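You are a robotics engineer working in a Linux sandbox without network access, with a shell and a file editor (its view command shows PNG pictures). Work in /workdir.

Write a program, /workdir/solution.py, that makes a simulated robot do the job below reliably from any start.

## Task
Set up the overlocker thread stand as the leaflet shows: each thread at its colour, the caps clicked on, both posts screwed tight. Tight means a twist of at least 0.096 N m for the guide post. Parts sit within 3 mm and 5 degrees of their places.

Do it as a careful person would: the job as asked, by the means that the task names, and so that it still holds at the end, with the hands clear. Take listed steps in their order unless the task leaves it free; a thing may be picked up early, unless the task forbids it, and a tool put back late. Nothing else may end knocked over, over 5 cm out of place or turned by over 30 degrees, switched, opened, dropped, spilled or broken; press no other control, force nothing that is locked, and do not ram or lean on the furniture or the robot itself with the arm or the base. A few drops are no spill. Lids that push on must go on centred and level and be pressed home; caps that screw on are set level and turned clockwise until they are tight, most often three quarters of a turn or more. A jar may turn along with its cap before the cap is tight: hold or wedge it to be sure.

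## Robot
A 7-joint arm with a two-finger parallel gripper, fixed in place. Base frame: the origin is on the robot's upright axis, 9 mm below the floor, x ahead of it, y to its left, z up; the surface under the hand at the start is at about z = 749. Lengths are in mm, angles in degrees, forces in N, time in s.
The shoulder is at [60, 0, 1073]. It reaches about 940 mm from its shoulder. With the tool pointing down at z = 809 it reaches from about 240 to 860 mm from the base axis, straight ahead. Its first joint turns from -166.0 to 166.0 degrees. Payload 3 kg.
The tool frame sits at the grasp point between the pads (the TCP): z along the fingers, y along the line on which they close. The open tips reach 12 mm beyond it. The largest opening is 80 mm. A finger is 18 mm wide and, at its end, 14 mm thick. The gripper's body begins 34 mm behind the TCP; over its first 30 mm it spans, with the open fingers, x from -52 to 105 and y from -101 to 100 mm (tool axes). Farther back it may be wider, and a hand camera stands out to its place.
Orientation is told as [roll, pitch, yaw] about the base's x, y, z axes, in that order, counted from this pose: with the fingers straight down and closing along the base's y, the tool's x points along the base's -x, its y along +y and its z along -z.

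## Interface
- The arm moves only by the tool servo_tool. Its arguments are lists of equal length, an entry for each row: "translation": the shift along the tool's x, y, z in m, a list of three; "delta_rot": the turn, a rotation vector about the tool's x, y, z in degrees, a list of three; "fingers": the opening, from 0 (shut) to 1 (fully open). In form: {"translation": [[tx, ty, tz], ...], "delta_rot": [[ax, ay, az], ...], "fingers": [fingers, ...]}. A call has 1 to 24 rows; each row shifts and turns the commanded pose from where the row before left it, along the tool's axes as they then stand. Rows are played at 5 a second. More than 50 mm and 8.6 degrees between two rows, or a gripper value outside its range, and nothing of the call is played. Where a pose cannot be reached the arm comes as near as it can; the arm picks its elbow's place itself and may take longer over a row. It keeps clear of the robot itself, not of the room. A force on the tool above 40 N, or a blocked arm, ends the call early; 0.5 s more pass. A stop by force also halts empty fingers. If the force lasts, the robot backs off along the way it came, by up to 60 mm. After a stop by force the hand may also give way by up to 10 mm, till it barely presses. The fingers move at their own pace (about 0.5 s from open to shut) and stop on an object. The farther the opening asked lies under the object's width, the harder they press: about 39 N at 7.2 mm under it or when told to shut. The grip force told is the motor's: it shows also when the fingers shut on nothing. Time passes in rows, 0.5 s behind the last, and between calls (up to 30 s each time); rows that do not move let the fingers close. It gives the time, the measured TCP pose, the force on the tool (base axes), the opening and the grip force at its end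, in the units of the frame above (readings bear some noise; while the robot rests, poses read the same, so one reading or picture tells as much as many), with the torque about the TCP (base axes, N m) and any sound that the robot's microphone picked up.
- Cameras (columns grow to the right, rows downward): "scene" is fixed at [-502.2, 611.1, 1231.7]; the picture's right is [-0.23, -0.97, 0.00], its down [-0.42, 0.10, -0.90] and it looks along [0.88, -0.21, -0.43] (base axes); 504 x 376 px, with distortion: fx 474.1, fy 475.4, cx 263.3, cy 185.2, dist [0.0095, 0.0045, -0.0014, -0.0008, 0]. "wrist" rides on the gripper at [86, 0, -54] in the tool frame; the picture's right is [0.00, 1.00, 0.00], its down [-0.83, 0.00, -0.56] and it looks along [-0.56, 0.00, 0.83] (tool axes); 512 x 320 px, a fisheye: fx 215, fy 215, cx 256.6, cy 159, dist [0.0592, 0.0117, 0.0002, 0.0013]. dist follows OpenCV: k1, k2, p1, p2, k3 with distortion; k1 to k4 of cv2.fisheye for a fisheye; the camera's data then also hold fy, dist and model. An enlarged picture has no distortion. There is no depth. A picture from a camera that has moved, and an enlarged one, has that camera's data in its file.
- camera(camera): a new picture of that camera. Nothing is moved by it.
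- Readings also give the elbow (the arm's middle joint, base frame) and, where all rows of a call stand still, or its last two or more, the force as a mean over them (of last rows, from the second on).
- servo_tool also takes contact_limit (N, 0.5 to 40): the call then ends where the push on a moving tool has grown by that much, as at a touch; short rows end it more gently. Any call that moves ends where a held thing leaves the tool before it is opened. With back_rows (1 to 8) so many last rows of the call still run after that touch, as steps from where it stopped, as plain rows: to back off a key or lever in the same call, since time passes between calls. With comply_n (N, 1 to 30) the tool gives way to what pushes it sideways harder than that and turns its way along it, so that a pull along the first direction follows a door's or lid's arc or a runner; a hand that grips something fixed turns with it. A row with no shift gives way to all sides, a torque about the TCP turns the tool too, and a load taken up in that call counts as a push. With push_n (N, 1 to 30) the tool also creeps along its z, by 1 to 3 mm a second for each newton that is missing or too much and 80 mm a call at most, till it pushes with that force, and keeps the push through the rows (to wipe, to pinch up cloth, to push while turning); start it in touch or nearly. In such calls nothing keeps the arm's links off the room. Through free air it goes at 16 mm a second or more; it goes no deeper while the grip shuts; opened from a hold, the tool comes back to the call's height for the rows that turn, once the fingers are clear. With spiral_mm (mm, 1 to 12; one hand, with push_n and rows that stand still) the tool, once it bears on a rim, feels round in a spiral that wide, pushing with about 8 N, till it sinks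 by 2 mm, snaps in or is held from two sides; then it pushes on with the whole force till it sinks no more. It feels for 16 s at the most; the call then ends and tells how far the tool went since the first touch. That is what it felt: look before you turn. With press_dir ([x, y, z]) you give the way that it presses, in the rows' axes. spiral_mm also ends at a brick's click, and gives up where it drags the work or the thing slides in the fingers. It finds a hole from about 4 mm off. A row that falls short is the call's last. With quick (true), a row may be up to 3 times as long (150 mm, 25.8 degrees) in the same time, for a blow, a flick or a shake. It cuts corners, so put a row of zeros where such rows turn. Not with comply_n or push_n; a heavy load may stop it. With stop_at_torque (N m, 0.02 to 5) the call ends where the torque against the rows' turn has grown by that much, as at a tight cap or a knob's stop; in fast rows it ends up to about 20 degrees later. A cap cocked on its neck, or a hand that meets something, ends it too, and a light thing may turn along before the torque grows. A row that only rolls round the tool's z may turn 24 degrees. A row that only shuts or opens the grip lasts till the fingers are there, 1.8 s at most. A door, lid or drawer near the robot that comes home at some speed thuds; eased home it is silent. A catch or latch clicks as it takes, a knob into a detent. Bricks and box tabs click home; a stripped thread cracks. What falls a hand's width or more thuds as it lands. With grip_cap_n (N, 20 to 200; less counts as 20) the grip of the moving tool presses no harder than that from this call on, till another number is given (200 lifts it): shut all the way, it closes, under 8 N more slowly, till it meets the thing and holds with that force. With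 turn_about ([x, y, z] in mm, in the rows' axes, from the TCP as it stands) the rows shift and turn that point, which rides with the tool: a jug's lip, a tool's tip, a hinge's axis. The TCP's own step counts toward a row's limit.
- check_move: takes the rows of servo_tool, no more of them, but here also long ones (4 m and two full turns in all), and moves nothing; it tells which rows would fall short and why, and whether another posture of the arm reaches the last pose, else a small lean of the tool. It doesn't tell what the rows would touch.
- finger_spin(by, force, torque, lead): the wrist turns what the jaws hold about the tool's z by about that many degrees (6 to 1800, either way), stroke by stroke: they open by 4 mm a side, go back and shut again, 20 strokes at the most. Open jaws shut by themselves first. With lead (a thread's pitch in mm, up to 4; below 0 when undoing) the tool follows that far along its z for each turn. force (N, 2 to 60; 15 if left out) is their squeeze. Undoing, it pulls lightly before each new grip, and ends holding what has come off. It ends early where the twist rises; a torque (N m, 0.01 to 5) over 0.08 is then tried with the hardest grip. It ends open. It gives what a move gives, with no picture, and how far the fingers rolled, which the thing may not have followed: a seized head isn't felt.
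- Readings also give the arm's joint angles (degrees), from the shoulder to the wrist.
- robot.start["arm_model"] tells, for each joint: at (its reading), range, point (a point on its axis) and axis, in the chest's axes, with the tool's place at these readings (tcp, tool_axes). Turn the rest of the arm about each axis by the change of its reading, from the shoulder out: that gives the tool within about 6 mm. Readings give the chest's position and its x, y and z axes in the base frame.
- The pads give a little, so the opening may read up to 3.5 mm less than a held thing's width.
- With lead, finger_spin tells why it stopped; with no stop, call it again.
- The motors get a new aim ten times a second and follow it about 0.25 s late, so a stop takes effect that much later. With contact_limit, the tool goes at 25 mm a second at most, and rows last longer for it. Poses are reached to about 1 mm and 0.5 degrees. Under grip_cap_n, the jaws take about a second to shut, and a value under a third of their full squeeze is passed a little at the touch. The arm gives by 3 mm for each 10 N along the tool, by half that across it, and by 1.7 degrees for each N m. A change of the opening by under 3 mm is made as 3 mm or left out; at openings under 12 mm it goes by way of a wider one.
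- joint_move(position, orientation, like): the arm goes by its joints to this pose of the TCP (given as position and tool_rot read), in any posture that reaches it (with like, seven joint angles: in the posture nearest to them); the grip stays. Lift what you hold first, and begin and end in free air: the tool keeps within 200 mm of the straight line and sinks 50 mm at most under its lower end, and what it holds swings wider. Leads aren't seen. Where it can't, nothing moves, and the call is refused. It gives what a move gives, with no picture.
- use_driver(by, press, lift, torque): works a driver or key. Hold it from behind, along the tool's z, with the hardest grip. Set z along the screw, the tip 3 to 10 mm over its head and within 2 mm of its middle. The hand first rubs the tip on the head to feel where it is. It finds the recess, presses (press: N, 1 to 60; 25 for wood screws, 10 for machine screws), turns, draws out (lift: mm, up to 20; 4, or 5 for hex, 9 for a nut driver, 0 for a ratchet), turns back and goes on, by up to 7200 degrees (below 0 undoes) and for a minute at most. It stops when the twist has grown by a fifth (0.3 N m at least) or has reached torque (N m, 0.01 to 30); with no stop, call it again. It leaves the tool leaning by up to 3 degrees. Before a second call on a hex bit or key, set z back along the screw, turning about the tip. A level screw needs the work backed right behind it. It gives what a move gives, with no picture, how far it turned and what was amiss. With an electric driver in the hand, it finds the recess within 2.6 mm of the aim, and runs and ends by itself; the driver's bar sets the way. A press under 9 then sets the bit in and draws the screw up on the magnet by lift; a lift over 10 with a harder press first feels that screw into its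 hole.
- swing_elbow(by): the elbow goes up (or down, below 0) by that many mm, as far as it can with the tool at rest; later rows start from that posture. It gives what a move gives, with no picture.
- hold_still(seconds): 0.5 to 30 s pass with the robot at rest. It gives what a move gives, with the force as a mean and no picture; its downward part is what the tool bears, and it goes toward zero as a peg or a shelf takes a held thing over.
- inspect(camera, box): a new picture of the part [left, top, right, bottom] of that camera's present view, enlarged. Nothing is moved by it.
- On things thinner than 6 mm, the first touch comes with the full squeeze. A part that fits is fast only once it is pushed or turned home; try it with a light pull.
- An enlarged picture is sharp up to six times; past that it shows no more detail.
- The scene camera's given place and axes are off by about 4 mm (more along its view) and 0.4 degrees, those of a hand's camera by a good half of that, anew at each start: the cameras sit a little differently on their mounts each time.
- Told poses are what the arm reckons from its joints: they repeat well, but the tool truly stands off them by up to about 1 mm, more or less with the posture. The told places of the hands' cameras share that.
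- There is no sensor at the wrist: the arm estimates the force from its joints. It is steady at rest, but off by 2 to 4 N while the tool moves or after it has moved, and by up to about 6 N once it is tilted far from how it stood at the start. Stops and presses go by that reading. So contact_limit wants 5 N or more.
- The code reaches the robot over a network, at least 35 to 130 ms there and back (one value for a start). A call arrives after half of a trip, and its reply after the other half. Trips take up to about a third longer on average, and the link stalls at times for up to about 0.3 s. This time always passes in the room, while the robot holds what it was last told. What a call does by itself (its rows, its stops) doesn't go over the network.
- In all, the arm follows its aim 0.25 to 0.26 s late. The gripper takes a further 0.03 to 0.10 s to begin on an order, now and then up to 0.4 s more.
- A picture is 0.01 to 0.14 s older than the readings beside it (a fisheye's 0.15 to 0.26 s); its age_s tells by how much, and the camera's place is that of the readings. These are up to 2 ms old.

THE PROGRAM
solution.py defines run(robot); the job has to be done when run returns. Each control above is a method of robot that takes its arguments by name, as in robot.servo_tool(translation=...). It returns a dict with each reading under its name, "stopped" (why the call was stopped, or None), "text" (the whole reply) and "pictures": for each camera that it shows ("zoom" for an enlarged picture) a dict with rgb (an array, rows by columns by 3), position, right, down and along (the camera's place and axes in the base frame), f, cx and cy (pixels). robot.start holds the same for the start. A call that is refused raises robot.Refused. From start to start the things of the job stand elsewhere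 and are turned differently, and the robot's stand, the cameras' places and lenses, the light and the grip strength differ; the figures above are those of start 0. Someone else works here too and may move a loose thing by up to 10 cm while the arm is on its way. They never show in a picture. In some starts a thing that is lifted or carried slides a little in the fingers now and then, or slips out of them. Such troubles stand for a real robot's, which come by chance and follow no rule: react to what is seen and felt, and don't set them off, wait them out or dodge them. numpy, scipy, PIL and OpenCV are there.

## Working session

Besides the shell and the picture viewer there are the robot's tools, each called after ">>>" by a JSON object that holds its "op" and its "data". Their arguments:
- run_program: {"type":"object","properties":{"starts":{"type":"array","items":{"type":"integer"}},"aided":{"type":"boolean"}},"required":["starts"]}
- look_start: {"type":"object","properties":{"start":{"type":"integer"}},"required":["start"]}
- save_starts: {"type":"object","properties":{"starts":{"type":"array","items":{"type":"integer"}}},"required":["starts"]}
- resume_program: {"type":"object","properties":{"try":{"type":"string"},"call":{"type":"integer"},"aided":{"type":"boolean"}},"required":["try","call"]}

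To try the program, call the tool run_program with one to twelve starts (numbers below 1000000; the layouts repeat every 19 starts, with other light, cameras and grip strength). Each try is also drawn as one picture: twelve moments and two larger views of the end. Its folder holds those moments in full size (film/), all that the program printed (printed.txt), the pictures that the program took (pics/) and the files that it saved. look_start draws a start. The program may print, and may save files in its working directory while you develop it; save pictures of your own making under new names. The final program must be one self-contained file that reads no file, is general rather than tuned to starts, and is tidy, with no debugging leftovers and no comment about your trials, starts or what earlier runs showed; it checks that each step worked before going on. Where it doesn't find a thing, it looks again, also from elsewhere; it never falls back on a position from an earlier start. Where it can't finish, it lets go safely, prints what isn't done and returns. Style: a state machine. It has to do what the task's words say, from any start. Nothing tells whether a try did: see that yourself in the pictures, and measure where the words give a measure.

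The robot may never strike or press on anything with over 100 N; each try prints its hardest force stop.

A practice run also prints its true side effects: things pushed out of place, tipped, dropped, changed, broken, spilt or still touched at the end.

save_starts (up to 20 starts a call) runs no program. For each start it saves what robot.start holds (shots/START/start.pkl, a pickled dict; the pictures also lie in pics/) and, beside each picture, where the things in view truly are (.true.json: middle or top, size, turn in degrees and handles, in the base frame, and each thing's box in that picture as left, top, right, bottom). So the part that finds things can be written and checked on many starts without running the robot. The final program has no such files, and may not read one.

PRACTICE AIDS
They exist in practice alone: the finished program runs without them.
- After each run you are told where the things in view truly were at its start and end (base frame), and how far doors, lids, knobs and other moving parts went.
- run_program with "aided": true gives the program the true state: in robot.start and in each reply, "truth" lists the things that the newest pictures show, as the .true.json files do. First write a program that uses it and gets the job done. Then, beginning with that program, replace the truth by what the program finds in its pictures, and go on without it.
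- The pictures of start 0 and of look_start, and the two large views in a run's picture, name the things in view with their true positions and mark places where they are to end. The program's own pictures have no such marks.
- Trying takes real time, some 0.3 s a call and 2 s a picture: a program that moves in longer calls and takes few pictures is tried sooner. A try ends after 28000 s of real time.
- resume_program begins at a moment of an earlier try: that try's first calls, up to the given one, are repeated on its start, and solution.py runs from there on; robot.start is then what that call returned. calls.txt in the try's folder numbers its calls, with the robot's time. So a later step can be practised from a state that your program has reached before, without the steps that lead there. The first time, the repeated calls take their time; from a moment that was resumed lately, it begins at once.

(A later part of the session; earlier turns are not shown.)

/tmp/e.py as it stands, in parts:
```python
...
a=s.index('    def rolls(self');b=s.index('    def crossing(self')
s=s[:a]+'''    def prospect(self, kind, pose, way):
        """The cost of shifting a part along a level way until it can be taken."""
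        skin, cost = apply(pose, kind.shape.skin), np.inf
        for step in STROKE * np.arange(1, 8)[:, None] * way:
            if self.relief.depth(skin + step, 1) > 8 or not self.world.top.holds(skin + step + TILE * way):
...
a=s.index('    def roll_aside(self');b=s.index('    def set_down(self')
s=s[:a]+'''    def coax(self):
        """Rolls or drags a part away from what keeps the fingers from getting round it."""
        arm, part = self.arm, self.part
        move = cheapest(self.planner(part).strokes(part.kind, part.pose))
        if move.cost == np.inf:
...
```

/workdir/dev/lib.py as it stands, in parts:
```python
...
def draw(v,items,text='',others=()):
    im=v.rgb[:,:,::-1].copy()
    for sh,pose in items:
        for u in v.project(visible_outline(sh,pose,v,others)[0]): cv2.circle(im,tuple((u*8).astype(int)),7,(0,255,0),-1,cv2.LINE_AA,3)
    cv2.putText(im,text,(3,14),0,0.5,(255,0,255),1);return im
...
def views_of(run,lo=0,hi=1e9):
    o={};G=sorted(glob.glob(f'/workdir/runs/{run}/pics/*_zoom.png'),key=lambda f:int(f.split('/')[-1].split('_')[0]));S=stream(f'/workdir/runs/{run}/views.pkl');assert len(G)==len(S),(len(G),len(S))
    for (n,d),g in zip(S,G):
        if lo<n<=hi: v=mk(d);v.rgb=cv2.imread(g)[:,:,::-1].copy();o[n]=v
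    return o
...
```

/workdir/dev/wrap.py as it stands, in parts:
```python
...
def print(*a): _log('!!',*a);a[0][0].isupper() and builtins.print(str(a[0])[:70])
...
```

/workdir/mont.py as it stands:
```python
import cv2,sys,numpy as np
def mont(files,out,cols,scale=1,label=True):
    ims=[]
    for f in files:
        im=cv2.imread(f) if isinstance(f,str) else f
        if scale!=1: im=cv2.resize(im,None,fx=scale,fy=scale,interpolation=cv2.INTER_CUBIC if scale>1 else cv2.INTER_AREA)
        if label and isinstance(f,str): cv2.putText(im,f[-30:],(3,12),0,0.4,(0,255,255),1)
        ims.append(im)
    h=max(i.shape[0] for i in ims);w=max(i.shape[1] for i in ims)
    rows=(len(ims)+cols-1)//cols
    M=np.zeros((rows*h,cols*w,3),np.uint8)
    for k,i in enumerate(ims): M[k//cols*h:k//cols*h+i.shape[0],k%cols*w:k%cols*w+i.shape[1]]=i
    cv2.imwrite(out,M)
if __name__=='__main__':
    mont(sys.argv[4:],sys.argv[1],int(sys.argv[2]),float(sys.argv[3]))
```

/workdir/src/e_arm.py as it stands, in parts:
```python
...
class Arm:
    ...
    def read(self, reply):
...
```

```bash
cd /workdir && sed -n 1,330p src/h_job.py
```

```text
# ---------------------------------------------------------------- the job

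HOVER = 22.0            # how far above its pin a held part waits
SURVEY_HEIGHT = 340.0
SURVEY = ((510, 45, 6), (720, -40, 7))
WIDER_SURVEY = ((420, 60, 6), (610, -68, 9), (770, 52, 8))
DETOUR = 60.0           # what it costs to put a part down and take it anew
CLICK_FORCE = 33.0
TIGHT, TWIST = 0.096, 0.16
PITCH = 1.0


class GiveUp(Exception):
    """The job cannot be finished."""


class Job:
    """A state machine: each state is a method that returns the next one."""

    def __init__(self, robot):
        self.robot = robot
        self.arm = Arm(robot)
        self.model = self.arm.model
        self.world = World()
        self.part = self.seat = None    # what is being fitted where; no seat: it is only moved
        self.grasp = None               # how the hand holds it, while it does
        self.origin = None              # where it was taken from
        self.aim = self.arm.pose        # where the hand was last sent
        self.previous = None            # the state that was last run to its end
        self.setbacks = self.reviews = 0

    def run(self):
        state = self.find_foot
        try:
            while state:
                try:
                    state, self.previous = state(), state
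                except (Setback, self.robot.Refused) as trouble:
                    print(f"{state.__name__}: {trouble}")
                    self.world.shunned += [self.aim] * isinstance(trouble, Blocked)
                    self.count_setback()
                    state = self.recover
        except GiveUp as reason:
            print(f"Stopping: {reason}.")
        self.leave()

    def count_setback(self):
        self.setbacks += 1
        if self.part:
            self.part.setbacks += 1
        if self.setbacks > 80 or self.part and self.part.setbacks > 16:
            raise GiveUp("too many attempts failed")

    # ------------------------------------------------------------ moving and looking

    def planner(self, *but, seat=None):
        """A planner that minds everything but some parts and a seat's own pin."""
        points = self.world.obstacles(*but)
        if seat:
            points = points[norm((points - self.home(seat)[:3, 3])[:, :2], axis=1) > 4]
        return Planner(self.model, self.world, points)

    def effort(self, part, *removed):
        """How hard it is to take a part, if some others were out of the way."""
        return cheapest(self.planner(part, *removed).picks(part.kind, part.pose)).cost

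    def best_route(self, moves):
        """The way to take the current part that leads on best, and the seat if it leads there."""
        part, seat = self.part, self.seat
        routes = [(move.cost + DETOUR + 2 * rest + abs(tip - rest) + lean / 2, move, (tip, rest))
                  for move in moves for tip, rest in part.kind.landings()
                  for lean in [abs(abs(move.grasp.pitch) - tip)] if lean < STEEPEST]
        if seat:
            planner = self.planner(part, seat=seat)
            routes += [(move.cost + planner.onto_seat(part.kind, self.home(seat), move.grasp).cost,
                        move, None) for move in moves if abs(move.grasp.pitch) < STEEPEST]
        planner = self.planner(part)
        for cost, move, landing in sorted(routes, key=lambda route: route[0]):
            if not landing and cost < np.inf:
                return move, seat
            if landing and planner.onto_table(part, move.grasp, *landing).cost < np.inf:
                return move, None
        raise Setback(f"there is nowhere to put the {part.kind.name}")

    def home(self, seat):
        return self.world.foot @ seat.local

    def travel(self, goal, rest=4):
        """Goes over whatever lies between to a pose; a held part is carried slowly and low."""
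        arm, self.aim = self.arm, goal
        planner = self.planner(*[self.part] * bool(self.grasp))
        skin = np.vstack([BODY_SKIN, box_skin(finger_boxes(max(arm.gap, arm.opening)), 8)])
        way = [arm.pose] + arm.line(arm.pose, goal, 16)
        if self.grasp:
            skin, pace = np.vstack([skin, apply(self.grasp.held, self.part.kind.shape.skin)]), 26
            heights = planner.crossing(way, skin, self.world.table + 32)
            steps = np.arange(len(way))
            heights = (heights - 20 * np.abs(steps - steps[:, None])).max(1)
        else:
            floor, pace = 25 if norm((goal - arm.pose)[:2, 3]) < 150 else 215, 40
            top = planner.crossing(way, skin, self.world.table + floor).max()
            way = arm.pose, goal
            heights = [max(top, height_of(pose)) for pose in way]
        arm.move(*map(at_height, way, heights), pace=pace)
        arm.lift_elbow()
        snug = planner.relief.depth(apply(goal, skin), 8)
        if snug > 0:
            arm.move(shift(snug * EZ) @ goal, pace=pace, rest=2)
            if arm.probe(goal):
                raise Blocked("something is in the way")
        arm.move(goal, pace=pace, rest=rest)

    def unwind(self):
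        """Sorts the joints out high over the table, if they have wound up."""
        arm = self.arm
        if arm.wound:
            aloft = shift(60 * EZ) @ self.station(self.model.outward(self.world.foot[:3, 3]), 480)
            arm.climb(height_of(aloft))
            arm.play(arm.line(arm.pose, frame(arm.pose, aloft[:3, 3]), 30))
            arm.unwind(aloft)

    def station(self, side, radius):
        """A pose high over the table that looks outward along a bearing."""
        place = self.model.shoulder + radius * heading(side)
        return at_height(self.model.join(place, np.zeros(3), 0), self.world.table + SURVEY_HEIGHT)

    def stations(self, rings):
        """Stations on arcs about the robot, each given by radius, half its sweep and a count."""
        middle, zone = self.model.outward(self.world.foot[:3, 3]), self.world.zone
        tools = [self.station(middle + side, radius)
                 for radius, half, count in rings for side in np.linspace(-half, half, count)]
        return [tool for tool in tools if not zone or zone.holds(apply(tool, BODY_SKIN))]

    def viewpoints(self, shape, pose, others, distances, count=2):
        """Clear poses from which the camera sees a thing well, from different sides."""
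        middle, planner = apply(pose, shape.middle), self.planner(*[self.part] * bool(self.grasp))
        choices = list(itertools.product(distances, range(-80, 181, 43), (-8, -22, -36)))
        tools = np.array([self.arm.viewpoint(middle, far, spin, 24, tip) for far, spin, tip in choices])
        eyes = (tools @ self.arm.mount)[:, :3, 3]
        costs = planner.costs(tools, WIDE, self.world.table + 110) + norm(eyes - middle, axis=1) / 12
        for k in np.flatnonzero(np.isfinite(costs)):
            points = apply(pose, shape.outline(apply(inv(pose), eyes[k]))[0][::3])
            costs[k] += 60 * hidden(points, eyes[k], others).mean()
        spins, spin = np.array(choices)[:, 1], self.model.split(self.arm.pose)[1]
        for _ in range(count):
            k = (costs + np.abs(spins - spin) / 15).argmin()
            if np.isfinite(costs[k]):
                yield tools[k]
            spin = spins[k]
            costs += [4 * max(32 - angle(eye - middle, eyes[k] - middle), 0) for eye in eyes]

    def close_views(self, part):
        """Close and wide pictures of a part from two sides."""
        shape, close, wide = part.kind.shape, [], []
        nearest = max(200, 2.6 * shape.reach)
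        for tool in self.viewpoints(shape, part.pose, self.world.things(part),
                                    (nearest, nearest + 45, nearest + 90, nearest + 160)):
            self.travel(tool)
            close.append(self.arm.zoom(apply(part.pose, shape.skin), 10))
            wide.append(self.arm.inspect())
        return close, wide

    def track_foot(self, views, spread=4):
        """Fits the foot anew near where it was; tells whether it is still there."""
        others = self.world.things()[1:]
        score, pose = fit_stand(self.world.foot, views, spread, others, slack=(3, 3, 0.3, 0.01, 0.01, 1))
        if score > 0.5:
            self.world.place_foot(pose)
        return score > 0.5

    def track_held(self, needed=True):
        """Finds how the part lies in the fingers now."""
        arm, shape, before = self.arm, self.part.kind.shape, self.grasp.held
        if arm.gap < 0.5 * self.grasp.width:
            raise Setback(f"the {self.part.kind.name} is no longer in the fingers")
        best = 0, before
        step = min(60 / shape.reach, 4)
        for margin, pitches, slide in ((14, (0,), 3), (45, np.arange(-32, 33, step), 16)):
            view = arm.zoom(apply(arm.pose @ before, shape.skin), margin)
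            starts = snap(shape, [arm.pose @ turn(a * EY) @ before for a in pitches], [view],
                          grid(slide, 1.0, arm.pose[:3, 0], arm.pose[:3, 2]), 1.0)
            for start in [arm.pose @ before] + starts[:4]:
                pose = fit(shape, start, [view], COARSE[1:] + (0.5,), (4, 1, 4, 3, 8, 2), pivot=arm.pose)
                best = max(best, (support(shape, pose, [view], least=0.1), inv(arm.pose) @ pose),
                           key=lambda item: item[0])
            if best[0] > 0.75:
                break
        if best[0] > 0.45:
            self.grasp = self.grasp._replace(held=best[1])
        elif needed:
            raise Setback(f"the {self.part.kind.name} does not show in the fingers")
        self.part.pose = arm.pose @ self.grasp.held

    def over_seat(self, rise, offset=(0, 0, 0)):
        """The tool pose that holds the part square over its seat, some mm above it."""
        home, now = self.home(self.seat), self.arm.pose @ self.grasp.held
        if len(self.part.kind.turns) > 1:
            home = frame(swing(now[:3, 2], home[:3, 2]) @ now[:3, :3], home[:3, 3])
        return shift(offset) @ home @ shift(rise * EZ) @ inv(self.grasp.held)

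    def rise(self):
        """How far the held part is above its seat."""
        return height_of(self.arm.pose @ self.grasp.held) - height_of(self.home(self.seat))

    def close_on(self, move):
        """Comes down on the current part, checks that it is still there, and grips it."""
        arm, part, shape = self.arm, self.part, self.part.kind.shape
        planner, skin = self.planner(part), apply(part.pose, shape.skin)
        gaps = [move.grasp.width + slack for slack in (8, 12 + 40 * abs(move.tool[2, 1]))]
        fingers = apply(move.tool, box_skin(finger_boxes(gaps[1]), 4))
        arm.opening = min(gaps[int(planner.relief.depth(fingers, 3) <= 0)], WIDE)
        self.travel(shift((skin[:, 2].max() - fingers[:, 2].min() + 10) * EZ) @ move.tool)
        others, views = self.world.things(part), [arm.zoom(skin, 10)]
        pose = fit(shape, part.pose, views, COARSE[1:], (2, 2, 0.3, 0.3, 0.3, 0.3), others)
        if support(shape, pose, views, others, least=0.1) < 0.45:
            raise Setback(f"the {part.kind.name} is not where it was")
        tool, part.pose = pose @ inv(part.pose) @ move.tool, pose
        arm.move(at_height(tool, height_of(arm.pose)))
        if arm.probe(tool):
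            if height_of(arm.pose) > height_of(tool) + 6:
                raise Blocked("the fingers met something on their way down")
            arm.nudge(1.5 * EZ)
        arm.grip(0, rows=4)
        if not -9 < arm.gap - move.grasp.width < 4:
            raise Setback(f"the fingers closed to {arm.gap:.0f} mm, not on the {part.kind.name}")
        self.grasp = move.grasp._replace(held=inv(arm.pose) @ tool @ move.grasp.held, width=arm.gap + 1)

    def let_go(self):
        """Opens the fingers a little and draws the hand up off the part."""
        arm, part = self.arm, self.part
        if self.grasp:
            part.pose, self.grasp = arm.pose @ self.grasp.held, None
            arm.grip(arm.gap + 7, rows=5)
        top = apply(part.pose, part.kind.shape.skin)[:, 2].max()
        arm.move(at_height(arm.pose, max(top + 22, height_of(arm.pose) + 10)), pace=12)
        arm.opening = WIDE

    # ------------------------------------------------------------ states: finding things

    def find_foot(self):
        """Looks over the table for the foot, starting where the scene camera is aimed."""
        arm, world = self.arm, self.world
        scene = self.robot.start["pictures"]["scene"]
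        eye, along = np.array(scene["position"]), np.array(scene["along"])
        middle = self.model.outward(eye + along * (world.table + 60 - eye[2]) / along[2])
        arm.move(at_height(arm.pose, world.table + SURVEY_HEIGHT))
        for radius, side in itertools.product((520, 400, 640), (0, -20, 20, -38, 38)):
            arm.move(self.station(middle + side, radius), rest=4)
            world.foot = find_foot_in(arm.inspect(), world.table)
            if world.foot is not None:
                return self.calibrate
        raise GiveUp("the foot is nowhere to be seen")

    def calibrate(self):
        """Sees the foot from all round, which tells how the camera sits on the hand."""
        arm, world, sightings = self.arm, self.world, []
        for far, spin, tip in ((350, 0, 0), (320, -80, 0), (330, 0, -14), (310, 20, 22),
                               (320, 90, 0), (340, 170, -15), (340, 170, 15)):
            tool = arm.viewpoint(apply(world.foot, 20 * EZ), far, spin, 24, tip)
            if self.model.solve([tool])[3][0] > 5:
                arm.move(tool, rest=4)
                view = arm.zoom(apply(world.foot, FOOT.skin))
                score, pose = fit_stand(world.foot, [view], 12)
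                sightings += [(view, pose)] * (score > 0.5)
        if len(sightings) < 3:
            raise Setback("the foot did not show from enough sides")
        mount, foot, misfit = calibrate(MOUNT, world.foot, sightings)
        if misfit > 0.5:
            raise Setback("the views of the foot disagree")
        arm.mount, world.foot, world.table = mount, foot, height_of(foot) - PLATE
        return self.survey

    def survey(self):
        """Takes pairs of pictures over the whole table and maps what is on it."""
        arm, world, pairs = self.arm, self.world, []
        arm.move(at_height(arm.pose, world.table + SURVEY_HEIGHT))
        for station in self.stations(SURVEY):
            arm.move(station, rest=4)
            first = arm.inspect()
            arm.move(station @ shift(30 * EY), rest=4)
            pairs.append((first, arm.inspect()))
        cloud = np.vstack([stereo_points(*pair) for pair in pairs])
        views = [first for first, _ in pairs]
        world.leaflet = find_leaflet(cloud, world.table)
        world.find_lost(views, fallen=False)
        world.clutter = find_clutter(cloud, world.table, world.things())
        world.spots = find_spots(sum(pairs, ()), world.table, world.things())
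        parts = np.vstack([apply(pose, shape.skin[::9]) for shape, pose in world.things()
                           if shape is not LEAFLET])
        world.zone = Zone((self.model.shoulder, 330), (parts, 140), (world.spots[0], 40))
        world.top = Zone((parts, TILE), (world.spots[0], TILE))
        return self.choose

    def search(self):
        """Looks for lost parts where they were last, then over the whole table and beyond."""
        world = self.world
        places = [at_height(shift(part.hint), world.table)
                  for part in world.lost() if part.hint is not None]
        rounds = [self.viewpoints(CAP, place, world.things(), (340, 400), 3) for place in places]
        for tools in rounds + [self.stations(SURVEY), self.stations(WIDER_SURVEY)]:
            if not world.lost():
                break
            views = []
            for tool in tools:
                self.travel(tool)
                views.append(self.arm.inspect())
            world.recheck(views)
            world.find_lost(views, fallen=True)
        if world.lost():
            raise GiveUp(f"the {world.lost()[0].kind.name} is nowhere to be seen")
        return self.choose

    def refind_foot(self):
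        """Looks for the foot from above after it did not show where it was."""
        world = self.world
        fitted = [(part.kind.shape, part.seat.local) for part in world.parts if part.seat]
        sightings = []
        for tool in self.viewpoints(FOOT, world.foot, world.things(self.part)[1:], (390, 440), 5):
            self.travel(at_height(tool, max(height_of(tool), world.table + SURVEY_HEIGHT + 40)))
            view = self.arm.inspect()
            pose = find_foot_in(view, world.table, fitted)
            sightings += [(view, pose)] * (pose is not None)
            if len(sightings) == 2:
                break
        if not sightings:
            raise Setback("the foot does not show")
        pose = sightings[0][1]
        world.place_foot(at_height(frame(rot(bearing(pose[:3, 0]) * EZ), pose[:3, 3]), world.table + PLATE))
```

```bash
cd /workdir && sed -n 330,600p src/h_job.py
```

```text
        world.place_foot(at_height(frame(rot(bearing(pose[:3, 0]) * EZ), pose[:3, 3]), world.table + PLATE))
        self.track_foot([view for view, _ in sightings])
        return self.carry if self.grasp else self.choose

    # ------------------------------------------------------------ states: taking a part

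    def choose(self):
        """Picks the next seat in the leaflet's order and the part that is easiest to take."""
        world = self.world
        self.unwind()
        if world.lost():
            return self.search
        seats = next(filter(None, ([s for s in step if not s.done] for step in world.steps)), None)
        if not seats:
            return self.review
        for seat in seats:
            if seat.part:
                self.part, self.seat = seat.part, seat
                return self.verify
        parts = [part for part in world.loose() if any(part.kind is seat.kind for seat in seats)]
        self.part = min(parts, key=lambda part: (min(self.effort(part), 500) + 30 * part.setbacks
                                                 + 100 * (part.pose[2, 2] < 0.7)))
        self.seat = next(seat for seat in seats if seat.kind is self.part.kind)
        return self.look

    def look(self):
        """Measures the current part from close by, and checks that its neighbours stay put."""
        world, part = self.world, self.part
        close, wide = self.close_views(part)
        score, pose = part.kind.settle(part.pose, close, world.things(part))
        if score > part.kind.sure:
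            part.pose, part.hint = pose, None
        else:
            part.lose()
        world.recheck(wide, part)
        if not world.lost():
            return self.pick
        self.count_setback()
        world.find_lost(wide, fallen=False)
        return self.pick if score > part.kind.sure and not world.lost() else self.choose

    def pick(self):
        """Takes the part with a grasp that suits its seat, or else with one that helps to right it."""
        moves = self.planner(self.part).picks(self.part.kind, self.part.pose)
        if not moves:
            return self.make_room
        move, self.seat = self.best_route(moves)
        self.close_on(move)
        self.origin = self.arm.pose
        self.arm.move(shift(30 * EZ) @ self.arm.pose, pace=10)
        return self.carry if self.seat else self.set_down

    def make_room(self):
        """Turns to a neighbour that hinders taking the current part, or else coaxes the part out."""
        part = self.part
        self.count_setback()
        near = {other: self.effort(other) for other in self.world.loose()
                if other is not part and norm((other.pose - part.pose)[:3, 3]) < 260}
        movable = [other for other in near if near[other] < np.inf]
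        if self.effort(part, *movable) == np.inf:
            return self.coax
        for count in itertools.count(1):
            efforts = {group: self.effort(part, *group) + sum(map(near.get, group))
                       for group in itertools.combinations(movable, count)}
            if min(efforts.values()) < np.inf:
                self.part, self.seat = min(efforts, key=efforts.get)[0], None
                return self.look

    def coax(self):
        """Rolls or drags a part away from what keeps the fingers from getting round it."""
        arm, part = self.arm, self.part
        move = cheapest(self.planner(part).strokes(part.kind, part.pose))
        if move.cost == np.inf:
            raise Setback(f"the hand cannot get at the {part.kind.name}")
        arm.grip(0)
        self.travel(shift(25 * EZ) @ move.tool)
        if not arm.probe(shift(-8 * EZ) @ move.tool, limit=5, pace=2):
            raise Setback(f"the {part.kind.name} is not where it was")
        stroke = (move.goal - move.tool)[:3, 3]
        start = shift(-2 * EZ) @ arm.pose
        arm.move(start, shift(stroke) @ start, pace=3, rest=3)
        rolled = abs(np.cross(unit(stroke), EZ) @ part.pose[:3, 2]) > 0.7
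        part.pose = shift(stroke / 2 if rolled else stroke) @ part.pose
        arm.nudge(6 * EZ)
        self.let_go()
        return self.look

    def set_down(self):
        """Puts the held part on a bare spot, upright if the grasp allows, to take it anew."""
        arm, part = self.arm, self.part
        arm.move(arm.pose, rest=3)
        self.track_held(needed=False)
        planner = self.planner(part)
        for landing in part.kind.landings():
            move = planner.onto_table(part, self.grasp, *landing)
            if move.cost < np.inf:
                break
        goal = move.goal if move.cost < np.inf else self.origin @ self.grasp.held
        self.travel(shift(28 * EZ) @ goal @ inv(self.grasp.held))
        before = self.grasp.held
        self.track_held(needed=False)
        tool = goal @ inv(frame(swing(before[:3, 2], self.grasp.held[:3, 2]) @ before[:3, :3],
                                self.grasp.held[:3, 3]))
        arm.move(shift(20 * EZ) @ tool, pace=10, rest=2)
        if arm.probe(shift(-4 * EZ) @ tool, limit=5, pace=2):
            arm.nudge(0.5 * EZ)
        self.let_go()
        self.count_setback()
        return self.choose

    # ------------------------------------------------------------ states: fitting a part

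    def carry(self):
        """Brings the held part over its seat and measures both in the same pose of the hand."""
        arm, world, part, kind = self.arm, self.world, self.part, self.part.kind
        for _ in range(4):
            move = self.planner(part, seat=self.seat).onto_seat(kind, self.home(self.seat), self.grasp)
            if move.cost == np.inf:
                return self.set_down
            self.travel(shift((kind.entry + HOVER - kind.drop) * EZ) @ move.tool)
            pitch = self.grasp.held[:3, 2]
            self.track_held()
            if angle(pitch, self.grasp.held[:3, 2]) < 4:
                break
        view = arm.zoom(apply(world.foot, FOOT.skin))
        unseen = visible_outline(FOOT, world.foot, view, world.things()[1:])[2] < 0.15
        if unseen or self.track_foot([view]) or self.previous == self.refind_foot:
            return self.insert
        self.count_setback()
        return self.refind_foot

    def insert(self):
        """Lowers the part onto its pin, feeling about for the hole if it stands on the tip."""
        arm, kind, seat = self.arm, self.part.kind, self.seat
        arm.heard = ""
        across = unit(arm.pose[:3, 1] * [1, 1, 0])
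        for x, y in ((0, 0), (0, 0), (1, 0), (-1, 0), (0, 1), (0, -1), (2.2, 0), (-2.2, 0)):
            offset = x * np.cross(across, EZ) + y * across
            arm.move(self.over_seat(kind.entry + 12, offset), pace=10, rest=3)
            self.track_held()
            arm.move(self.over_seat(kind.entry + 3, offset), pace=10, rest=2)
            arm.probe(self.over_seat(kind.entry - 6, offset), limit=14, pace=2)
            if self.rise() < kind.entry - 3.5:
                break
        else:
            raise Blocked(f"the {kind.name} does not find its pin")
        if self.rise() > kind.drop + 16:
            arm.probe(self.over_seat(kind.drop + 10), limit=9)
        arm.probe(self.over_seat(kind.drop - 2), limit=9, pace=2)
        if self.rise() > kind.engaged:
            arm.probe(self.over_seat(kind.drop - 2), limit=14, pace=3)
        if self.rise() > kind.engaged:
            raise Setback(f"the {kind.name} does not go onto its pin")
        seat.fill(self.part)
        seat.fast = kind.fastening is None or kind.fastening == "press" and "snap" in arm.heard
        if kind.fastening == "screw" and angle(arm.pose[:3, 2], -EZ) < 1.5 and norm(self.grasp.held[:2, 3]) < 3:
            return self.screw
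        self.let_go()
        return self.verify

    def verify(self):
        """Checks by eye that the part sits on its seat, and has it fastened if it is due."""
        part, seat = self.part, self.seat
        part.pose = self.home(seat)
        close, wide = self.close_views(part)
        tracked = self.track_foot(wide)
        rise = self.world.rise_on(seat, close)
        if rise is None:
            self.count_setback()
            if not tracked and part.setbacks % 3:
                return self.refind_foot
            seat.empty()
            return self.look
        seat.done = seat.fast and rise < 2
        return self.choose if seat.done else getattr(self, part.kind.fastening)

    def press(self):
        """Pushes the cap home with the shut fingertips until it clicks."""
        arm, seat = self.arm, self.seat
        poke = Grasp(inv(frame(DOWN, (CAP.height + FINGERTIP) * EZ)), 0, 0, 0)
        move = self.planner(self.part, seat=seat).onto_seat(seat.kind, self.home(seat), poke)
        if move.cost == np.inf:
            raise Setback("there is no room to press the cap")
        arm.grip(0)
        self.travel(shift(26 * EZ) @ move.tool, rest=3)
        arm.heard, idle, pushed = "", arm.force[2], 0
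        arm.probe(shift(-4 * EZ) @ move.tool, pace=3)
        while "snap" not in arm.heard and arm.force[2] - idle < CLICK_FORCE and pushed < 20:
            pushed += 1.5
            if arm.nudge(-1.5 * EZ):
                break
        seat.fast = "snap" in arm.heard or arm.force[2] - idle >= CLICK_FORCE
        arm.nudge((pushed + 8) * EZ)
        self.let_go()
        if not seat.fast:
            raise Setback("the cap did not click")
        return self.verify

    def screw(self):
        """Turns the post down its stud until it withstands the twist, twice in a row."""
        arm, part, seat = self.arm, self.part, self.seat
        if not self.grasp:
            move = self.planner(part, seat=seat).onto_seat(part.kind, part.pose, part.kind.grasp(164, 0))
            if move.cost == np.inf:
                raise Setback("there is no room to turn the post")
            self.close_on(move)
        part.pose, self.grasp = self.home(seat), None
        for _ in range(5):
            rolled, stopped = arm.spin(1800, torque=TWIST, lead=PITCH)
            reached = [float(twist) for twist in re.findall(r"([\d.]+) N m", stopped)]
            seat.fast = rolled < 20 and ("rose to the torque" in stopped
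                                         or max(reached, default=0) > 1.3 * TIGHT)
            if seat.fast:
                break
        self.let_go()
        if not seat.fast:
            raise Setback("the post did not come tight")
        return self.verify

    # ------------------------------------------------------------ states: mending and ending

    def recover(self):
        """Gets the hand clear after a setback and takes up the work from what is true now."""
        arm, world, part = self.arm, self.world, self.part
        arm.play([arm.pose] * 3)
        if self.grasp and arm.gap < 0.5 * self.grasp.width:
            part.pose, self.grasp = arm.pose @ self.grasp.held, None
            part.lose()
        if not self.grasp:
            arm.grip(max(arm.opening, arm.gap + 7))
        arm.climb(world.table + 260)
        if self.grasp:
            self.unwind()
            return self.carry if self.seat and part.setbacks % 3 else self.set_down
        arm.opening = WIDE
        return self.choose if world.spots else self.find_foot

    def review(self):
        """Looks the finished stand over and goes back to whatever is out of place."""
        world, views = self.world, []
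        self.reviews += 1
        for tool in self.viewpoints(FOOT, shift(40 * EZ) @ world.foot, [], (330, 390), 3):
            self.travel(tool)
            views.append(self.arm.inspect())
        self.track_foot(views)
        for seat in sum(world.steps[1:], []):
            rise = world.rise_on(seat, views)
            seat.done = self.reviews > 1 or rise is not None and rise < 2.5
        return None if all(seat.done for seat in world.seats) else self.choose

    def leave(self):
        """Puts down what the hand still holds, lifts it clear and reports."""
        arm = self.arm
        try:
            if self.grasp:
                self.travel(shift(30 * EZ) @ self.origin)
                arm.probe(self.origin)
                self.let_go()
            arm.climb(self.world.table + SURVEY_HEIGHT)
        except (Setback, self.robot.Refused) as trouble:
            print(f"The hand could not be drawn clear: {trouble}")
        undone = [seat.kind.name for seat in self.world.seats if not seat.done]
        print("Not done: " + ", ".join(undone) if undone else "The thread stand is set up.")


def run(robot):
    Job(robot).run()
```

```bash
cd /workdir && cat dev/wrap.py dev/drop.py dev/lib.py; cat dev/sum.sh
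```

```text
# ======== development logging
import pickle,time,builtins,traceback
np.set_printoptions(suppress=True,precision=1,linewidth=200)
_F=open('trace.txt','w');_N=[0];_T0=time.time();_J=[]
def _log(*a): builtins.print(*a,file=_F,flush=True)
def print(*a): _log('!!',*a);a[0][0].isupper() and builtins.print(str(a[0])[:70])
def _wrap(cls,name,after=None,before=None):
    f=getattr(cls,name)
    def g(self,*a,**k):
        if before: before(self,*a,**k)
        r=f(self,*a,**k)
        if after: after(self,r,*a,**k)
        return r
    g.__name__=name;setattr(cls,name,g)
def _ps(p): return 'None' if p is None else f'{p[:3,3]} t{angle(p[:3,2],EZ):.1f}'
def _snapshot(j):
    w=j.world
    return dict(zone=w.zone and w.zone.bounds,foot=w.foot,table=w.table,leaflet=w.leaflet,clutter=w.clutter,spots=w.spots,mount=j.arm.mount,parts=[(p.pose,w.seats.index(p.seat) if p.seat else None) for p in w.parts],seats=[(s.fast,s.done) for s in w.seats],part=w.parts.index(j.part) if j.part else None,seat=w.seats.index(j.seat) if j.seat else None,grasp=tuple(j.grasp) if j.grasp else None,tool=j.arm.pose,call=_N[0])
_S=open('states.pkl','wb');_V=open('views.pkl','wb')
for _n in 'find_foot calibrate survey search refind_foot choose look pick make_room coax set_down carry insert verify press screw recover review leave'.split():
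    _wrap(Job,_n,before=lambda j,_n=_n:(_log(f'{_n.upper()} c{_N[0]} t{j.arm.t:.0f} r{time.time()-_T0:.0f}',j.part.kind.name if j.part else '',j.world.seats.index(j.seat) if j.seat else '',[p.kind.name for p in j.world.lost()] if _n=='search' else ''),pickle.dump((_n,_snapshot(j)),_S),_S.flush()))
_wrap(Arm,'read',after=lambda a,r,reply:(setattr(a,'t',reply['time']),setattr(a,'joints',np.array(reply['joint angles'])),reply.get('heard') and _log('   heard',reply['heard'])))
_wrap(Arm,'inspect',after=lambda a,v,*x,**k:(pickle.dump((_N[0],{k:x for k,x in v.__dict__.items() if k not in('cache','rgb')}),_V),_V.flush()))
_wrap(Arm,'probe',after=lambda a,r,p,*x,**k:_log('   probe',r,'left',(a.pose-p)[:3,3],'F',a.force))
_wrap(Arm,'spin',after=lambda a,r,*x,**k:_log('   spin',r,a.pose[:3,3],a.force))
_wrap(Job,'close_on',before=lambda j,m:_log('   grasp',_ps(j.part.pose),f'cost {m.cost:.0f} pitch {m.grasp.pitch} w {m.grasp.width:.1f}',j.model.split(m.tool)),after=lambda j,r,m:_log('   gap',j.arm.gap,j.grasp.held[:3,3]))
_wrap(Job,'track_held',before=lambda j,**k:_J.append(j.grasp.held),after=lambda j,r,**k:_log(f'   held s{max(_SUP[-5:][-2:]):.2f} moved {norm((_J[-1]-j.grasp.held)[:3,3]):.1f}',j.grasp.held[:3,3],j.grasp.held[:3,2]*57.3,j.arm.gap))
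_wrap(Job,'track_foot',before=lambda j,*a:_J.append(j.world.foot),after=lambda j,r,*a:_log(f'   foot s{_SUP[-1]:.2f}',(j.world.foot-_J[-1])[:3,3],f'{rotvec(inv(_J[-1])@j.world.foot)[2]:.2f}'))
_wrap(World,'rise_on',after=lambda w,r,s,v:_log(f'   rise {s.kind.name} s{_SUP[-1]:.2f}',r if r is None else round(r,1),_ps(inv(w.foot@s.local)@_LP[0])))
_wrap(Part,'lose',before=lambda p:_log('   LOSE',p.kind.name,_ps(p.pose),np.array(_SUP[-4:])*100))
_wrap(Arm,'lift_elbow',before=lambda a:_J.append((_N[0],a.joints,a.t,a.pose)),after=lambda a,r:_N[0]>_J[-1][0] and _log('   elbow',_J[-1][1][:3],a.joints[:3],f'{a.t-_J[-1][2]:.1f}s {apart(a.pose,_J[-1][3]):.1f}'))
_wrap(Arm,'nudge',after=lambda a,r,o:_log('   nudge',o,a.pose[2,3],a.force,r or ''))
_wrap(Arm,'play',after=lambda a,r,*x,**k:r and ('contact_limit' not in k or '40' in r) and _log('   STOP',r,a.force))
_wrap(Job,'rise',after=lambda j,r:r>j.part.kind.entry-6.8 and _log('   tip',((j.arm.pose@j.grasp.held-j.home(j.seat)@shift(r*EZ))[:3,3]@j.arm.pose[:3,:3])[:2],round(r-j.part.kind.entry,1),j.part.kind.name))
_wrap(Arm,'unwind',before=lambda a,p:_log('   UNWIND',a.joints,a.pose[:3,3]),after=lambda a,r,p:_log('   unwound',a.joints))
def _tr(j,r,*a,**k):
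    q=j.model.solve([j.arm.pose])[0][0]
    if np.abs(q-j.arm.joints)[4:].max()>25: _log('   POSTURE',j.arm.joints,q)
_wrap(Job,'travel',after=_tr)
_SUP=[];_LP=[0];_support=support
def support(sh,p,*a,**k): _SUP.append(_support(sh,p,*a,**k));_LP[0]=p;return _SUP[-1]
_detect=detect
def detect(kind,*a,**k):
    r=_detect(kind,*a,**k);_log('   detect',kind.name,a[-1],[f'{s:.2f} '+_ps(p) for s,p in r]);return r
class _R:
    def __init__(s,r): s.r=r;s.start=r.start;s.Refused=r.Refused
    def __getattr__(s,n):
        def f(**k): _N[0]+=1;return getattr(s.r,n)(**k)
        return f
def run(robot):
    pickle.dump(robot.start,open('start.pkl','wb'))
    try: Job(_R(robot)).run()
    except Exception: _log(traceback.format_exc());raise
    import resource;_log('rss',resource.getrusage(resource.RUSAGE_SELF).ru_maxrss//1024,'cpu',time.process_time())

# ======== development: drop parts in the middle of a carry
_DROP=[None];_ARMED=[0];_rng=[0]
_carry=Job.carry;_play=Arm.play
def _c(j):
    if _DROP[0] is None:
        _rng[0]=r=np.random.default_rng(int(abs(j.robot.start['position'][0])*10)+int(j.world.foot[0,3]*1000))
        _DROP[0]={int(r.integers(0,4)),int(r.integers(4,8)),int(r.integers(8,10)),int(r.integers(10,12)),int(r.integers(12,14)),14}
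    i=j.world.seats.index(j.seat)
    if i in _DROP[0]: _DROP[0].discard(i);_ARMED[0]=1
    return _carry(j)
_c.__name__='carry';Job.carry=_c
def _p(a,poses,**k):
    if _ARMED[0] and len(poses)>6:
        _ARMED[0]=0;n=int(_rng[0].integers(1,len(poses)-2))
        _play(a,poses[:n]);a.opening=min(a.gap+14,80);_play(a,poses[n:n+2]+[poses[n+1]]*2);a.opening=0;_play(a,[a.pose]*3)
        raise Setback(f'test drop at {n}/{len(poses)}')
    return _play(a,poses,**k)
Arm.play=_p
import glob,pickle,json,sys,time
for f in sorted(glob.glob('/workdir/src/[a-z]_*.py')): exec(compile(open(f).read(),f,'exec'))
sys.path.insert(0,'/workdir')
from mont import mont
cv2.setNumThreads(1)
np.set_printoptions(precision=2,suppress=True,linewidth=170)
def mk(d):
    v=View.__new__(View);v.__dict__=dict(d);v.cache={};return v
def survey(s):
    d=pickle.load(open(glob.glob(f'/workdir/runs/0*_start{s}/survey.pkl')[0],'rb'))
    d['survey']=[mk(v) for v in d['survey']];d['cal']=[(mk(v),p) for v,p in d['cal']]
    if 'truth' not in d:
        d['truth']=json.load(open(f'/workdir/shots/{s}/pics/000_scene.true.json'))['things'];d['start']=pickle.load(open(f'/workdir/shots/{s}/start.pkl','rb'))
    return d
def draw(v,items,text='',others=()):
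    im=v.rgb[:,:,::-1].copy()
    for sh,pose in items:
        for u in v.project(visible_outline(sh,pose,v,others)[0]): cv2.circle(im,tuple((u*8).astype(int)),7,(0,255,0),-1,cv2.LINE_AA,3)
    cv2.putText(im,text,(3,14),0,0.5,(255,0,255),1);return im
SS=[0,1,3,5,6,8,9,10,11,13,15]
S2=[21,23,26,27,29,31,33,34,35,36,37]
def stream(f):
    F=open(f,'rb');o=[]
    try:
        while 1:o.append(pickle.load(F))
    except EOFError: return o
def views_of(run,lo=0,hi=1e9):
    o={};G=sorted(glob.glob(f'/workdir/runs/{run}/pics/*_zoom.png'),key=lambda f:int(f.split('/')[-1].split('_')[0]));S=stream(f'/workdir/runs/{run}/views.pkl');assert len(G)==len(S),(len(G),len(S))
    for (n,d),g in zip(S,G):
        if lo<n<=hi: v=mk(d);v.rgb=cv2.imread(g)[:,:,::-1].copy();o[n]=v
    return o
def job_at(run,call,name=None):
    class R: start=pickle.load(open(f'/workdir/runs/{run}/start.pkl','rb'));Refused=KeyError
    n,d=[x for x in stream(f'/workdir/runs/{run}/states.pkl') if x[1]['call']>=call and name in (None,x[0])][0]
    j=Job(R);w=j.world
    for k in 'foot table leaflet clutter spots'.split(): setattr(w,k,d[k])
    j.arm.mount=d['mount'];j.arm.pose=d['tool']
    for p,(pose,s) in zip(w.parts,d['parts']):
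        p.pose=pose
        if s is not None: w.seats[s].fill(p)
    for s,(f,dn) in zip(w.seats,d['seats']): s.fast,s.done=f,dn
    j.part=None if d['part'] is None else w.parts[d['part']];j.seat=None if d['seat'] is None else w.seats[d['seat']]
    j.grasp=d['grasp'] and Grasp(*d['grasp'])
    if 'zone' in d: w.zone=Zone.__new__(Zone);w.zone.bounds=d['zone']
    elif w.spots: w.zone=Zone((j.model.shoulder,330),(np.vstack([apply(p,s.skin[::9]) for s,p in w.things() if s is not LEAFLET]),140),(w.spots[0],40))
    if w.spots: w.top=Zone((np.vstack([apply(p,s.skin[::9]) for s,p in w.things() if s is not LEAFLET]),TILE),(w.spots[0],TILE))
    return j
for f in /workdir/runs/$1*/trace.txt; do echo "== $(basename $(dirname $f)) stage $(grep -c ^SET_DOWN $f) search $(grep -c ^SEARCH $f) refind $(grep -c ^REFIND $f) unwind $(grep -c UNWIND $f) $(grep ^rss $f | cut -c1-18)"; grep -n "^!! [a-z]\|STOP\|Error" $f | cut -c1-${2:-110}; done
```

```bash
cd /workdir && ls runs/023_start37; sed -n 185,300p runs/023_start37/trace.txt | cut -c1-170
```

```text
calls.txt
film
film.png
pics
printed.txt
solution.py
start.pkl
states.pkl
trace.txt
views.pkl
PICK c443 t854 r821 centring cone 3 
   grasp [437.6 283.9 762.8] t95.2 cost 34 pitch -60 w 26.4 (array([-17.7, -30.4,   0. ]), np.float64(149.79900511114084))
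   probe False left [0.3 0.7 0.7] F [-1.4  2.4 -3.7]
   gap 26.9 [22.5  0.6 18.9]
CARRY c450 t868 r829 centring cone 3 
!! carry: test drop at 10/20
!! Stopping: too many attempts failed.
LEAVE c453 t874 r833 centring cone 3 
   elbow [ 71.8  22.2 -31.9] [ 59.9  19.8 -21. ] 1.2s 0.6
   probe False left [ 0.3  0.6 -0.3] F [-2.3  2.4 -0.9]
!! Not done: centring cone, yellow thread, green thread, red thread, blue thread, cap, cap, cap, cap, guide post, guide post, guide bar
rss 296 cpu 221.364447609
```

```bash
cd /workdir && sed -n 28,186p runs/023_start37/trace.txt | cut -c1-150
```

```text
VERIFY c100 t171 r221 centring cone 0 
   elbow [-7.4 27.  42.5] [ 0.2 24.3 34.1] 1.0s 0.7
   foot s0.87 [-0.1 -0.  -0.3] 0.02
   rise centring cone s0.87 0.1 [-0.2  0.4  0.1] t0.2
CHOOSE c109 t181 r229 centring cone 0 
LOOK c109 t181 r231 centring cone 1 
PICK c117 t196 r240 centring cone 1 
   grasp [698.9  22.8 753.7] t0.1 cost 17 pitch 30 w 27.2 (array([-25.4, -15.8,   0. ]), np.float64(121.85108300351038))
   probe False left [0.4 0.4 0.6] F [-2.   1.9 -1.2]
   gap 26.3 [-13.7   0.5  24.1]
CARRY c124 t209 r250 centring cone 1 
   heard thud
!! carry: stopped in row 8: the held thing left the tool; the commanded pose is now the measured one
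RECOVER c125 t212 r252 centring cone 1 
   LOSE centring cone [663.4  79.9 854.8] t12.7 [84.3 86.  83.3 90.2]
CHOOSE c128 t217 r255 centring cone 1 
SEARCH c128 t217 r255 centring cone 1 ['centring cone']
   detect centring cone True ['0.79 [641.4 204.3 762.6] t95.2']
CHOOSE c138 t236 r274 centring cone 1 
LOOK c138 t236 r275 centring cone 1 
PICK c146 t255 r287 centring cone 1 
   grasp [587.8  27.9 751.9] t16.4 cost 41 pitch -15 w 26.4 (array([-1.9, -3.8,  0. ]), np.float64(75.52891672269448))
   probe False left [ 0.  -0.   0.6] F [-2.1  2.3 -1.1]
   gap 26.5 [ 6.9 -0.  26.7]
CARRY c153 t268 r296 centring cone 1 
   held s0.97 moved 0.5 [ 7.4  0.2 26.9] [-14.8   0.2 -55.4] 26.5
   foot s0.91 [-0.1  0.1  0.2] -0.02
INSERT c157 t274 r304 centring cone 1 
   held s0.99 moved 0.2 [ 7.6  0.2 26.8] [-14.8   0.2 -55.3] 26.5
   probe False left [ 0.2 -0.  -0. ] F [-1.2  0.5 -0.2]
   tip [ 0. -0.] -6.0 centring cone
   tip [ 0. -0.] -6.0 centring cone
   probe False left [-0.  -0.3 -0.1] F [-1.   1.3 -0.2]
   probe False left [ 0.2  0.  -0.5] F [-1.3  1.2 -0.6]
VERIFY c165 t287 r315 centring cone 1 
   foot s0.93 [ 0.2 -0.  -0.1] 0.04
   rise centring cone s0.82 0.4 [-0.1  0.4  0.4] t0.1
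CHOOSE c173 t295 r322 centring cone 1 
LOOK c173 t295 r322 centring cone 2 
PICK c181 t307 r331 centring cone 2 
   grasp [631.2 -25.5 753.6] t0.8 cost 75 pitch 45 w 26.4 (array([-45.2,   7.2,   0. ]), np.float64(81.52404924488161))
   probe False left [-0.6  0.2 -2. ] F [-1.3  1.  -0.2]
   probe False left [0.4 0.2 0.2] F [-0.3  1.7 -0.6]
   gap 26.4 [-19.1   0.4  24.5]
CARRY c191 t328 r345 centring cone 2 
   held s1.00 moved 0.6 [-19.2  -0.1  24.2] [ 40.9   0.1 -40.1] 26.4
   foot s0.96 [-0.  -0.2  0.2] 0.02
INSERT c195 t335 r351 centring cone 2 
   held s1.00 moved 0.1 [-19.   -0.1  24.2] [ 41.    0.1 -40.1] 26.4
   probe False left [ 0.1 -0.2 -0. ] F [-1.7 -0.2  1.5]
   tip [ 0.1 -0.4] -6.0 centring cone
   tip [ 0.1 -0.4] -6.0 centring cone
   probe False left [-0.4 -0.5 -0.3] F [-2.1 -0.3  0.4]
   probe False left [0.1 0.2 0.3] F [-0.9  1.4 -0.3]
VERIFY c203 t348 r360 centring cone 2 
   foot s0.86 [-0.3  0.2 -0.3] -0.03
   rise centring cone s0.80 0.1 [-0.2  0.2  0.1] t0.2
CHOOSE c211 t358 r368 centring cone 2 
LOOK c211 t358 r368 centring cone 3 
PICK c219 t368 r376 centring cone 3 
MAKE_ROOM c219 t368 r377 centring cone 3 
COAX c219 t368 r378 centring cone 3 
   elbow [-12.3  31.5  32.4] [-3.9 29.1 23.4] 1.1s 0.7
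   probe True left [-0.3  0.   7.9] F [-1.4  1.9 -0.5]
   nudge [0. 0. 6.] 792.9 [-1.2  1.7 -1.5] 
LOOK c227 t391 r392 centring cone 3 
   elbow [-2.5 35.  27.7] [ 5.9 32.9 17.8] 1.1s 0.7
PICK c236 t401 r400 centring cone 3 
MAKE_ROOM c236 t401 r401 centring cone 3 
COAX c236 t401 r402 centring cone 3 
   probe True left [0.5 0.5 7.6] F [-3.8  1.5  0. ]
   nudge [0. 0. 6.] 792.4 [-1.4  0.9 -1.5] 
LOOK c243 t421 r415 centring cone 3 
PICK c251 t430 r423 centring cone 3 
MAKE_ROOM c251 t430 r424 centring cone 3 
COAX c251 t430 r425 centring cone 3 
   probe True left [-0.1  0.4  7.6] F [-0.7  3.4  0.1]
   nudge [0. 0. 6.] 792.9 [-1.2  1.3 -2.5] 
LOOK c258 t451 r439 centring cone 3 
PICK c266 t461 r446 centring cone 3 
MAKE_ROOM c266 t461 r447 centring cone 3 
COAX c266 t461 r449 centring cone 3 
   probe True left [-0.1  0.3  7.7] F [-3.2  1.4 -1.1]
   nudge [0. 0. 6.] 792.4 [-2.3  1.8 -1.2] 
LOOK c273 t481 r462 centring cone 3 
   LOSE centring cone [630.7 359.1 762.7] t95.1 [13.8 21.4 17.8 16.4]
   detect centring cone False []
CHOOSE c281 t490 r472 centring cone 3 
SEARCH c281 t490 r472 centring cone 3 ['centring cone']
   LOSE cap [384.  460.2 754.8] t18.1 [91.5 93.8 61.  40.1]
   detect centring cone True ['0.79 [631.6 330.  762.5] t94.9']
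   detect cap True ['0.81 [381.6 455.5 753.2] t0.7']
CHOOSE c290 t507 r508 centring cone 3 
LOOK c290 t507 r508 centring cone 3 
PICK c298 t540 r525 centring cone 3 
MAKE_ROOM c298 t540 r526 centring cone 3 
COAX c298 t540 r528 centring cone 3 
   probe True left [0.9 1.5 9.5] F [-2.4  1.8 -1. ]
   nudge [0. 0. 6.] 790.9 [-2.5  2.1 -2.5] 
LOOK c305 t562 r541 centring cone 3 
PICK c313 t571 r549 centring cone 3 
MAKE_ROOM c313 t571 r549 centring cone 3 
COAX c313 t571 r550 centring cone 3 
   probe True left [-0.4  0.4  7.8] F [-2.7  2.6 -1.4]
   nudge [0. 0. 6.] 792.8 [-1.   0.3 -2. ] 
LOOK c320 t591 r564 centring cone 3 
PICK c328 t600 r571 centring cone 3 
MAKE_ROOM c328 t600 r571 centring cone 3 
COAX c328 t600 r573 centring cone 3 
   elbow [ 48.7  41.5 -26.2] [ 42.9  39.9 -18.9] 1.1s 0.4
   probe True left [ 1.2 -0.   7.5] F [-1.1  1.4  0.7]
   nudge [0. 0. 6.] 794.3 [-1.1  1.2 -2.2] 
LOOK c336 t624 r588 centring cone 3 
   LOSE centring cone [624.6 377.6 762.7] t95.3 [ 9.1 11.4 16.  21.6]
   detect centring cone False []
CHOOSE c344 t633 r599 centring cone 3 
SEARCH c344 t633 r599 centring cone 3 ['centring cone']
   detect centring cone True ['0.76 [631.5 350.1 762.2] t95.3']
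CHOOSE c353 t652 r640 centring cone 3 
LOOK c353 t652 r640 centring cone 3 
PICK c361 t688 r662 centring cone 3 
MAKE_ROOM c361 t688 r663 centring cone 3 
COAX c361 t688 r665 centring cone 3 
   probe True left [0.8 0.3 7.4] F [-2.5 -0.1  0.1]
   nudge [0. 0. 6.] 794.1 [-3.  -0.6 -0.9] 
LOOK c368 t709 r679 centring cone 3 
   LOSE centring cone [629.1 394.  763. ] t95.2 [17.7 16.8 21.2 23. ]
   detect centring cone False ['0.70 [577.6 539.8 750.6] t25.9']
CHOOSE c376 t718 r691 centring cone 3 
LOOK c376 t718 r691 centring cone 3 
   LOSE centring cone [577.6 539.8 750.6] t25.9 [15.6 18.  14.4 21.5]
   detect centring cone False ['0.67 [573.8 670.2 749.4] t32.0']
CHOOSE c384 t732 r706 centring cone 3 
LOOK c384 t732 r706 centring cone 3 
   LOSE centring cone [573.8 670.2 749.4] t32.0 [11.3 26.1 14.7 12.9]
   detect centring cone False ['0.88 [451.7 728.4 755.4] t25.6']
CHOOSE c392 t746 r720 centring cone 3 
LOOK c392 t746 r720 centring cone 3 
   LOSE centring cone [451.7 728.4 755.4] t25.6 [ 1.1 12.5 10.3  5.5]
   detect centring cone False []
CHOOSE c400 t757 r732 centring cone 3 
SEARCH c400 t757 r732 centring cone 3 ['centring cone']
   detect centring cone True ['0.74 [632.  359.6 761.9] t94.7']
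CHOOSE c409 t779 r769 centring cone 3 
LOOK c409 t779 r769 centring cone 3 
   elbow [ 61.7  36.8 -32. ] [ 54.1  34.5 -23.2] 1.0s 0.9
PICK c418 t813 r787 centring cone 3 
   grasp [631.6 359.5 762.5] t95.3 cost 69 pitch 105 w 28.1 (array([-15.5,  -8.4,   0. ]), np.float64(60.33387148905871))
   probe False left [ 0.2 -0.6  0.2] F [-2.   2.6 -1.5]
   gap 27.3 [-18.1   0.2   6.5]
SET_DOWN c425 t826 r796 centring cone  
   held s0.90 moved 0.4 [-17.9  -0.1   6.6] [55.3  0.  14.8] 27.3
   held s0.86 moved 2.3 [-20.1   0.1   6.2] [55.7 -0.6 13.3] 26.7
   probe True left [0.  1.2 4.7] F [-1.9  1.1  1.7]
   nudge [0.  0.  0.5] 772.0 [-1.6  1.2  1. ] 
CHOOSE c435 t845 r814 centring cone  
LOOK c435 t845 r814 centring cone 3 
PICK c443 t854 r821 centring cone 3 
   grasp [437.6 283.9 762.8] t95.2 cost 34 pitch -60 w 26.4 (array([-17.7, -30.4,   0. ]), np.float64(149.79900511114084))
```

```bash
cd /workdir && cat mont.py && cat > dev/t18.py <<'E'
exec(open('dev/lib.py').read())
run='023_start37'
V=views_of(run,211,420)
ks=sorted(V)
print(ks)
ims=[draw(V[k],[],str(k)) for k in ks if k in (215,219,236,251,266,281,298,313,328,361,376,418)]
print(len(ims))
mont(ims,'/tmp/a.png',4) if 0 else None
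import numpy as np
H=330
ims=[cv2.resize(i,(H,H)) for i in ims]
while len(ims)%4: ims.append(ims[0]*0)
cv2.imwrite('/tmp/a.png',np.vstack([np.hstack(ims[i:i+4]) for i in range(0,len(ims),4)]))
E
python dev/t18.py
```

```text
import cv2,sys,numpy as np
def mont(files,out,cols,scale=1,label=True):
    ims=[]
    for f in files:
        im=cv2.imread(f) if isinstance(f,str) else f
        if scale!=1: im=cv2.resize(im,None,fx=scale,fy=scale,interpolation=cv2.INTER_CUBIC if scale>1 else cv2.INTER_AREA)
        if label and isinstance(f,str): cv2.putText(im,f[-30:],(3,12),0,0.4,(0,255,255),1)
        ims.append(im)
    h=max(i.shape[0] for i in ims);w=max(i.shape[1] for i in ims)
    rows=(len(ims)+cols-1)//cols
    M=np.zeros((rows*h,cols*w,3),np.uint8)
    for k,i in enumerate(ims): M[k//cols*h:k//cols*h+i.shape[0],k%cols*w:k%cols*w+i.shape[1]]=i
    cv2.imwrite(out,M)
if __name__=='__main__':
    mont(sys.argv[4:],sys.argv[1],int(sys.argv[2]),float(sys.argv[3]))
[214, 215, 218, 219, 231, 232, 235, 236, 246, 247, 250, 251, 261, 262, 265, 266, 276, 277, 280, 281, 284, 287, 290, 293, 294, 297, 298, 308, 309, 312, 313, 323, 324, 327, 328, 339, 340, 343, 344, 347, 350, 353, 356, 357, 360, 361, 371, 372, 375, 376, 379, 380, 383, 384, 387, 388, 391, 392, 395, 396, 399, 400, 403, 406, 409, 413, 414, 417, 418]
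12
```

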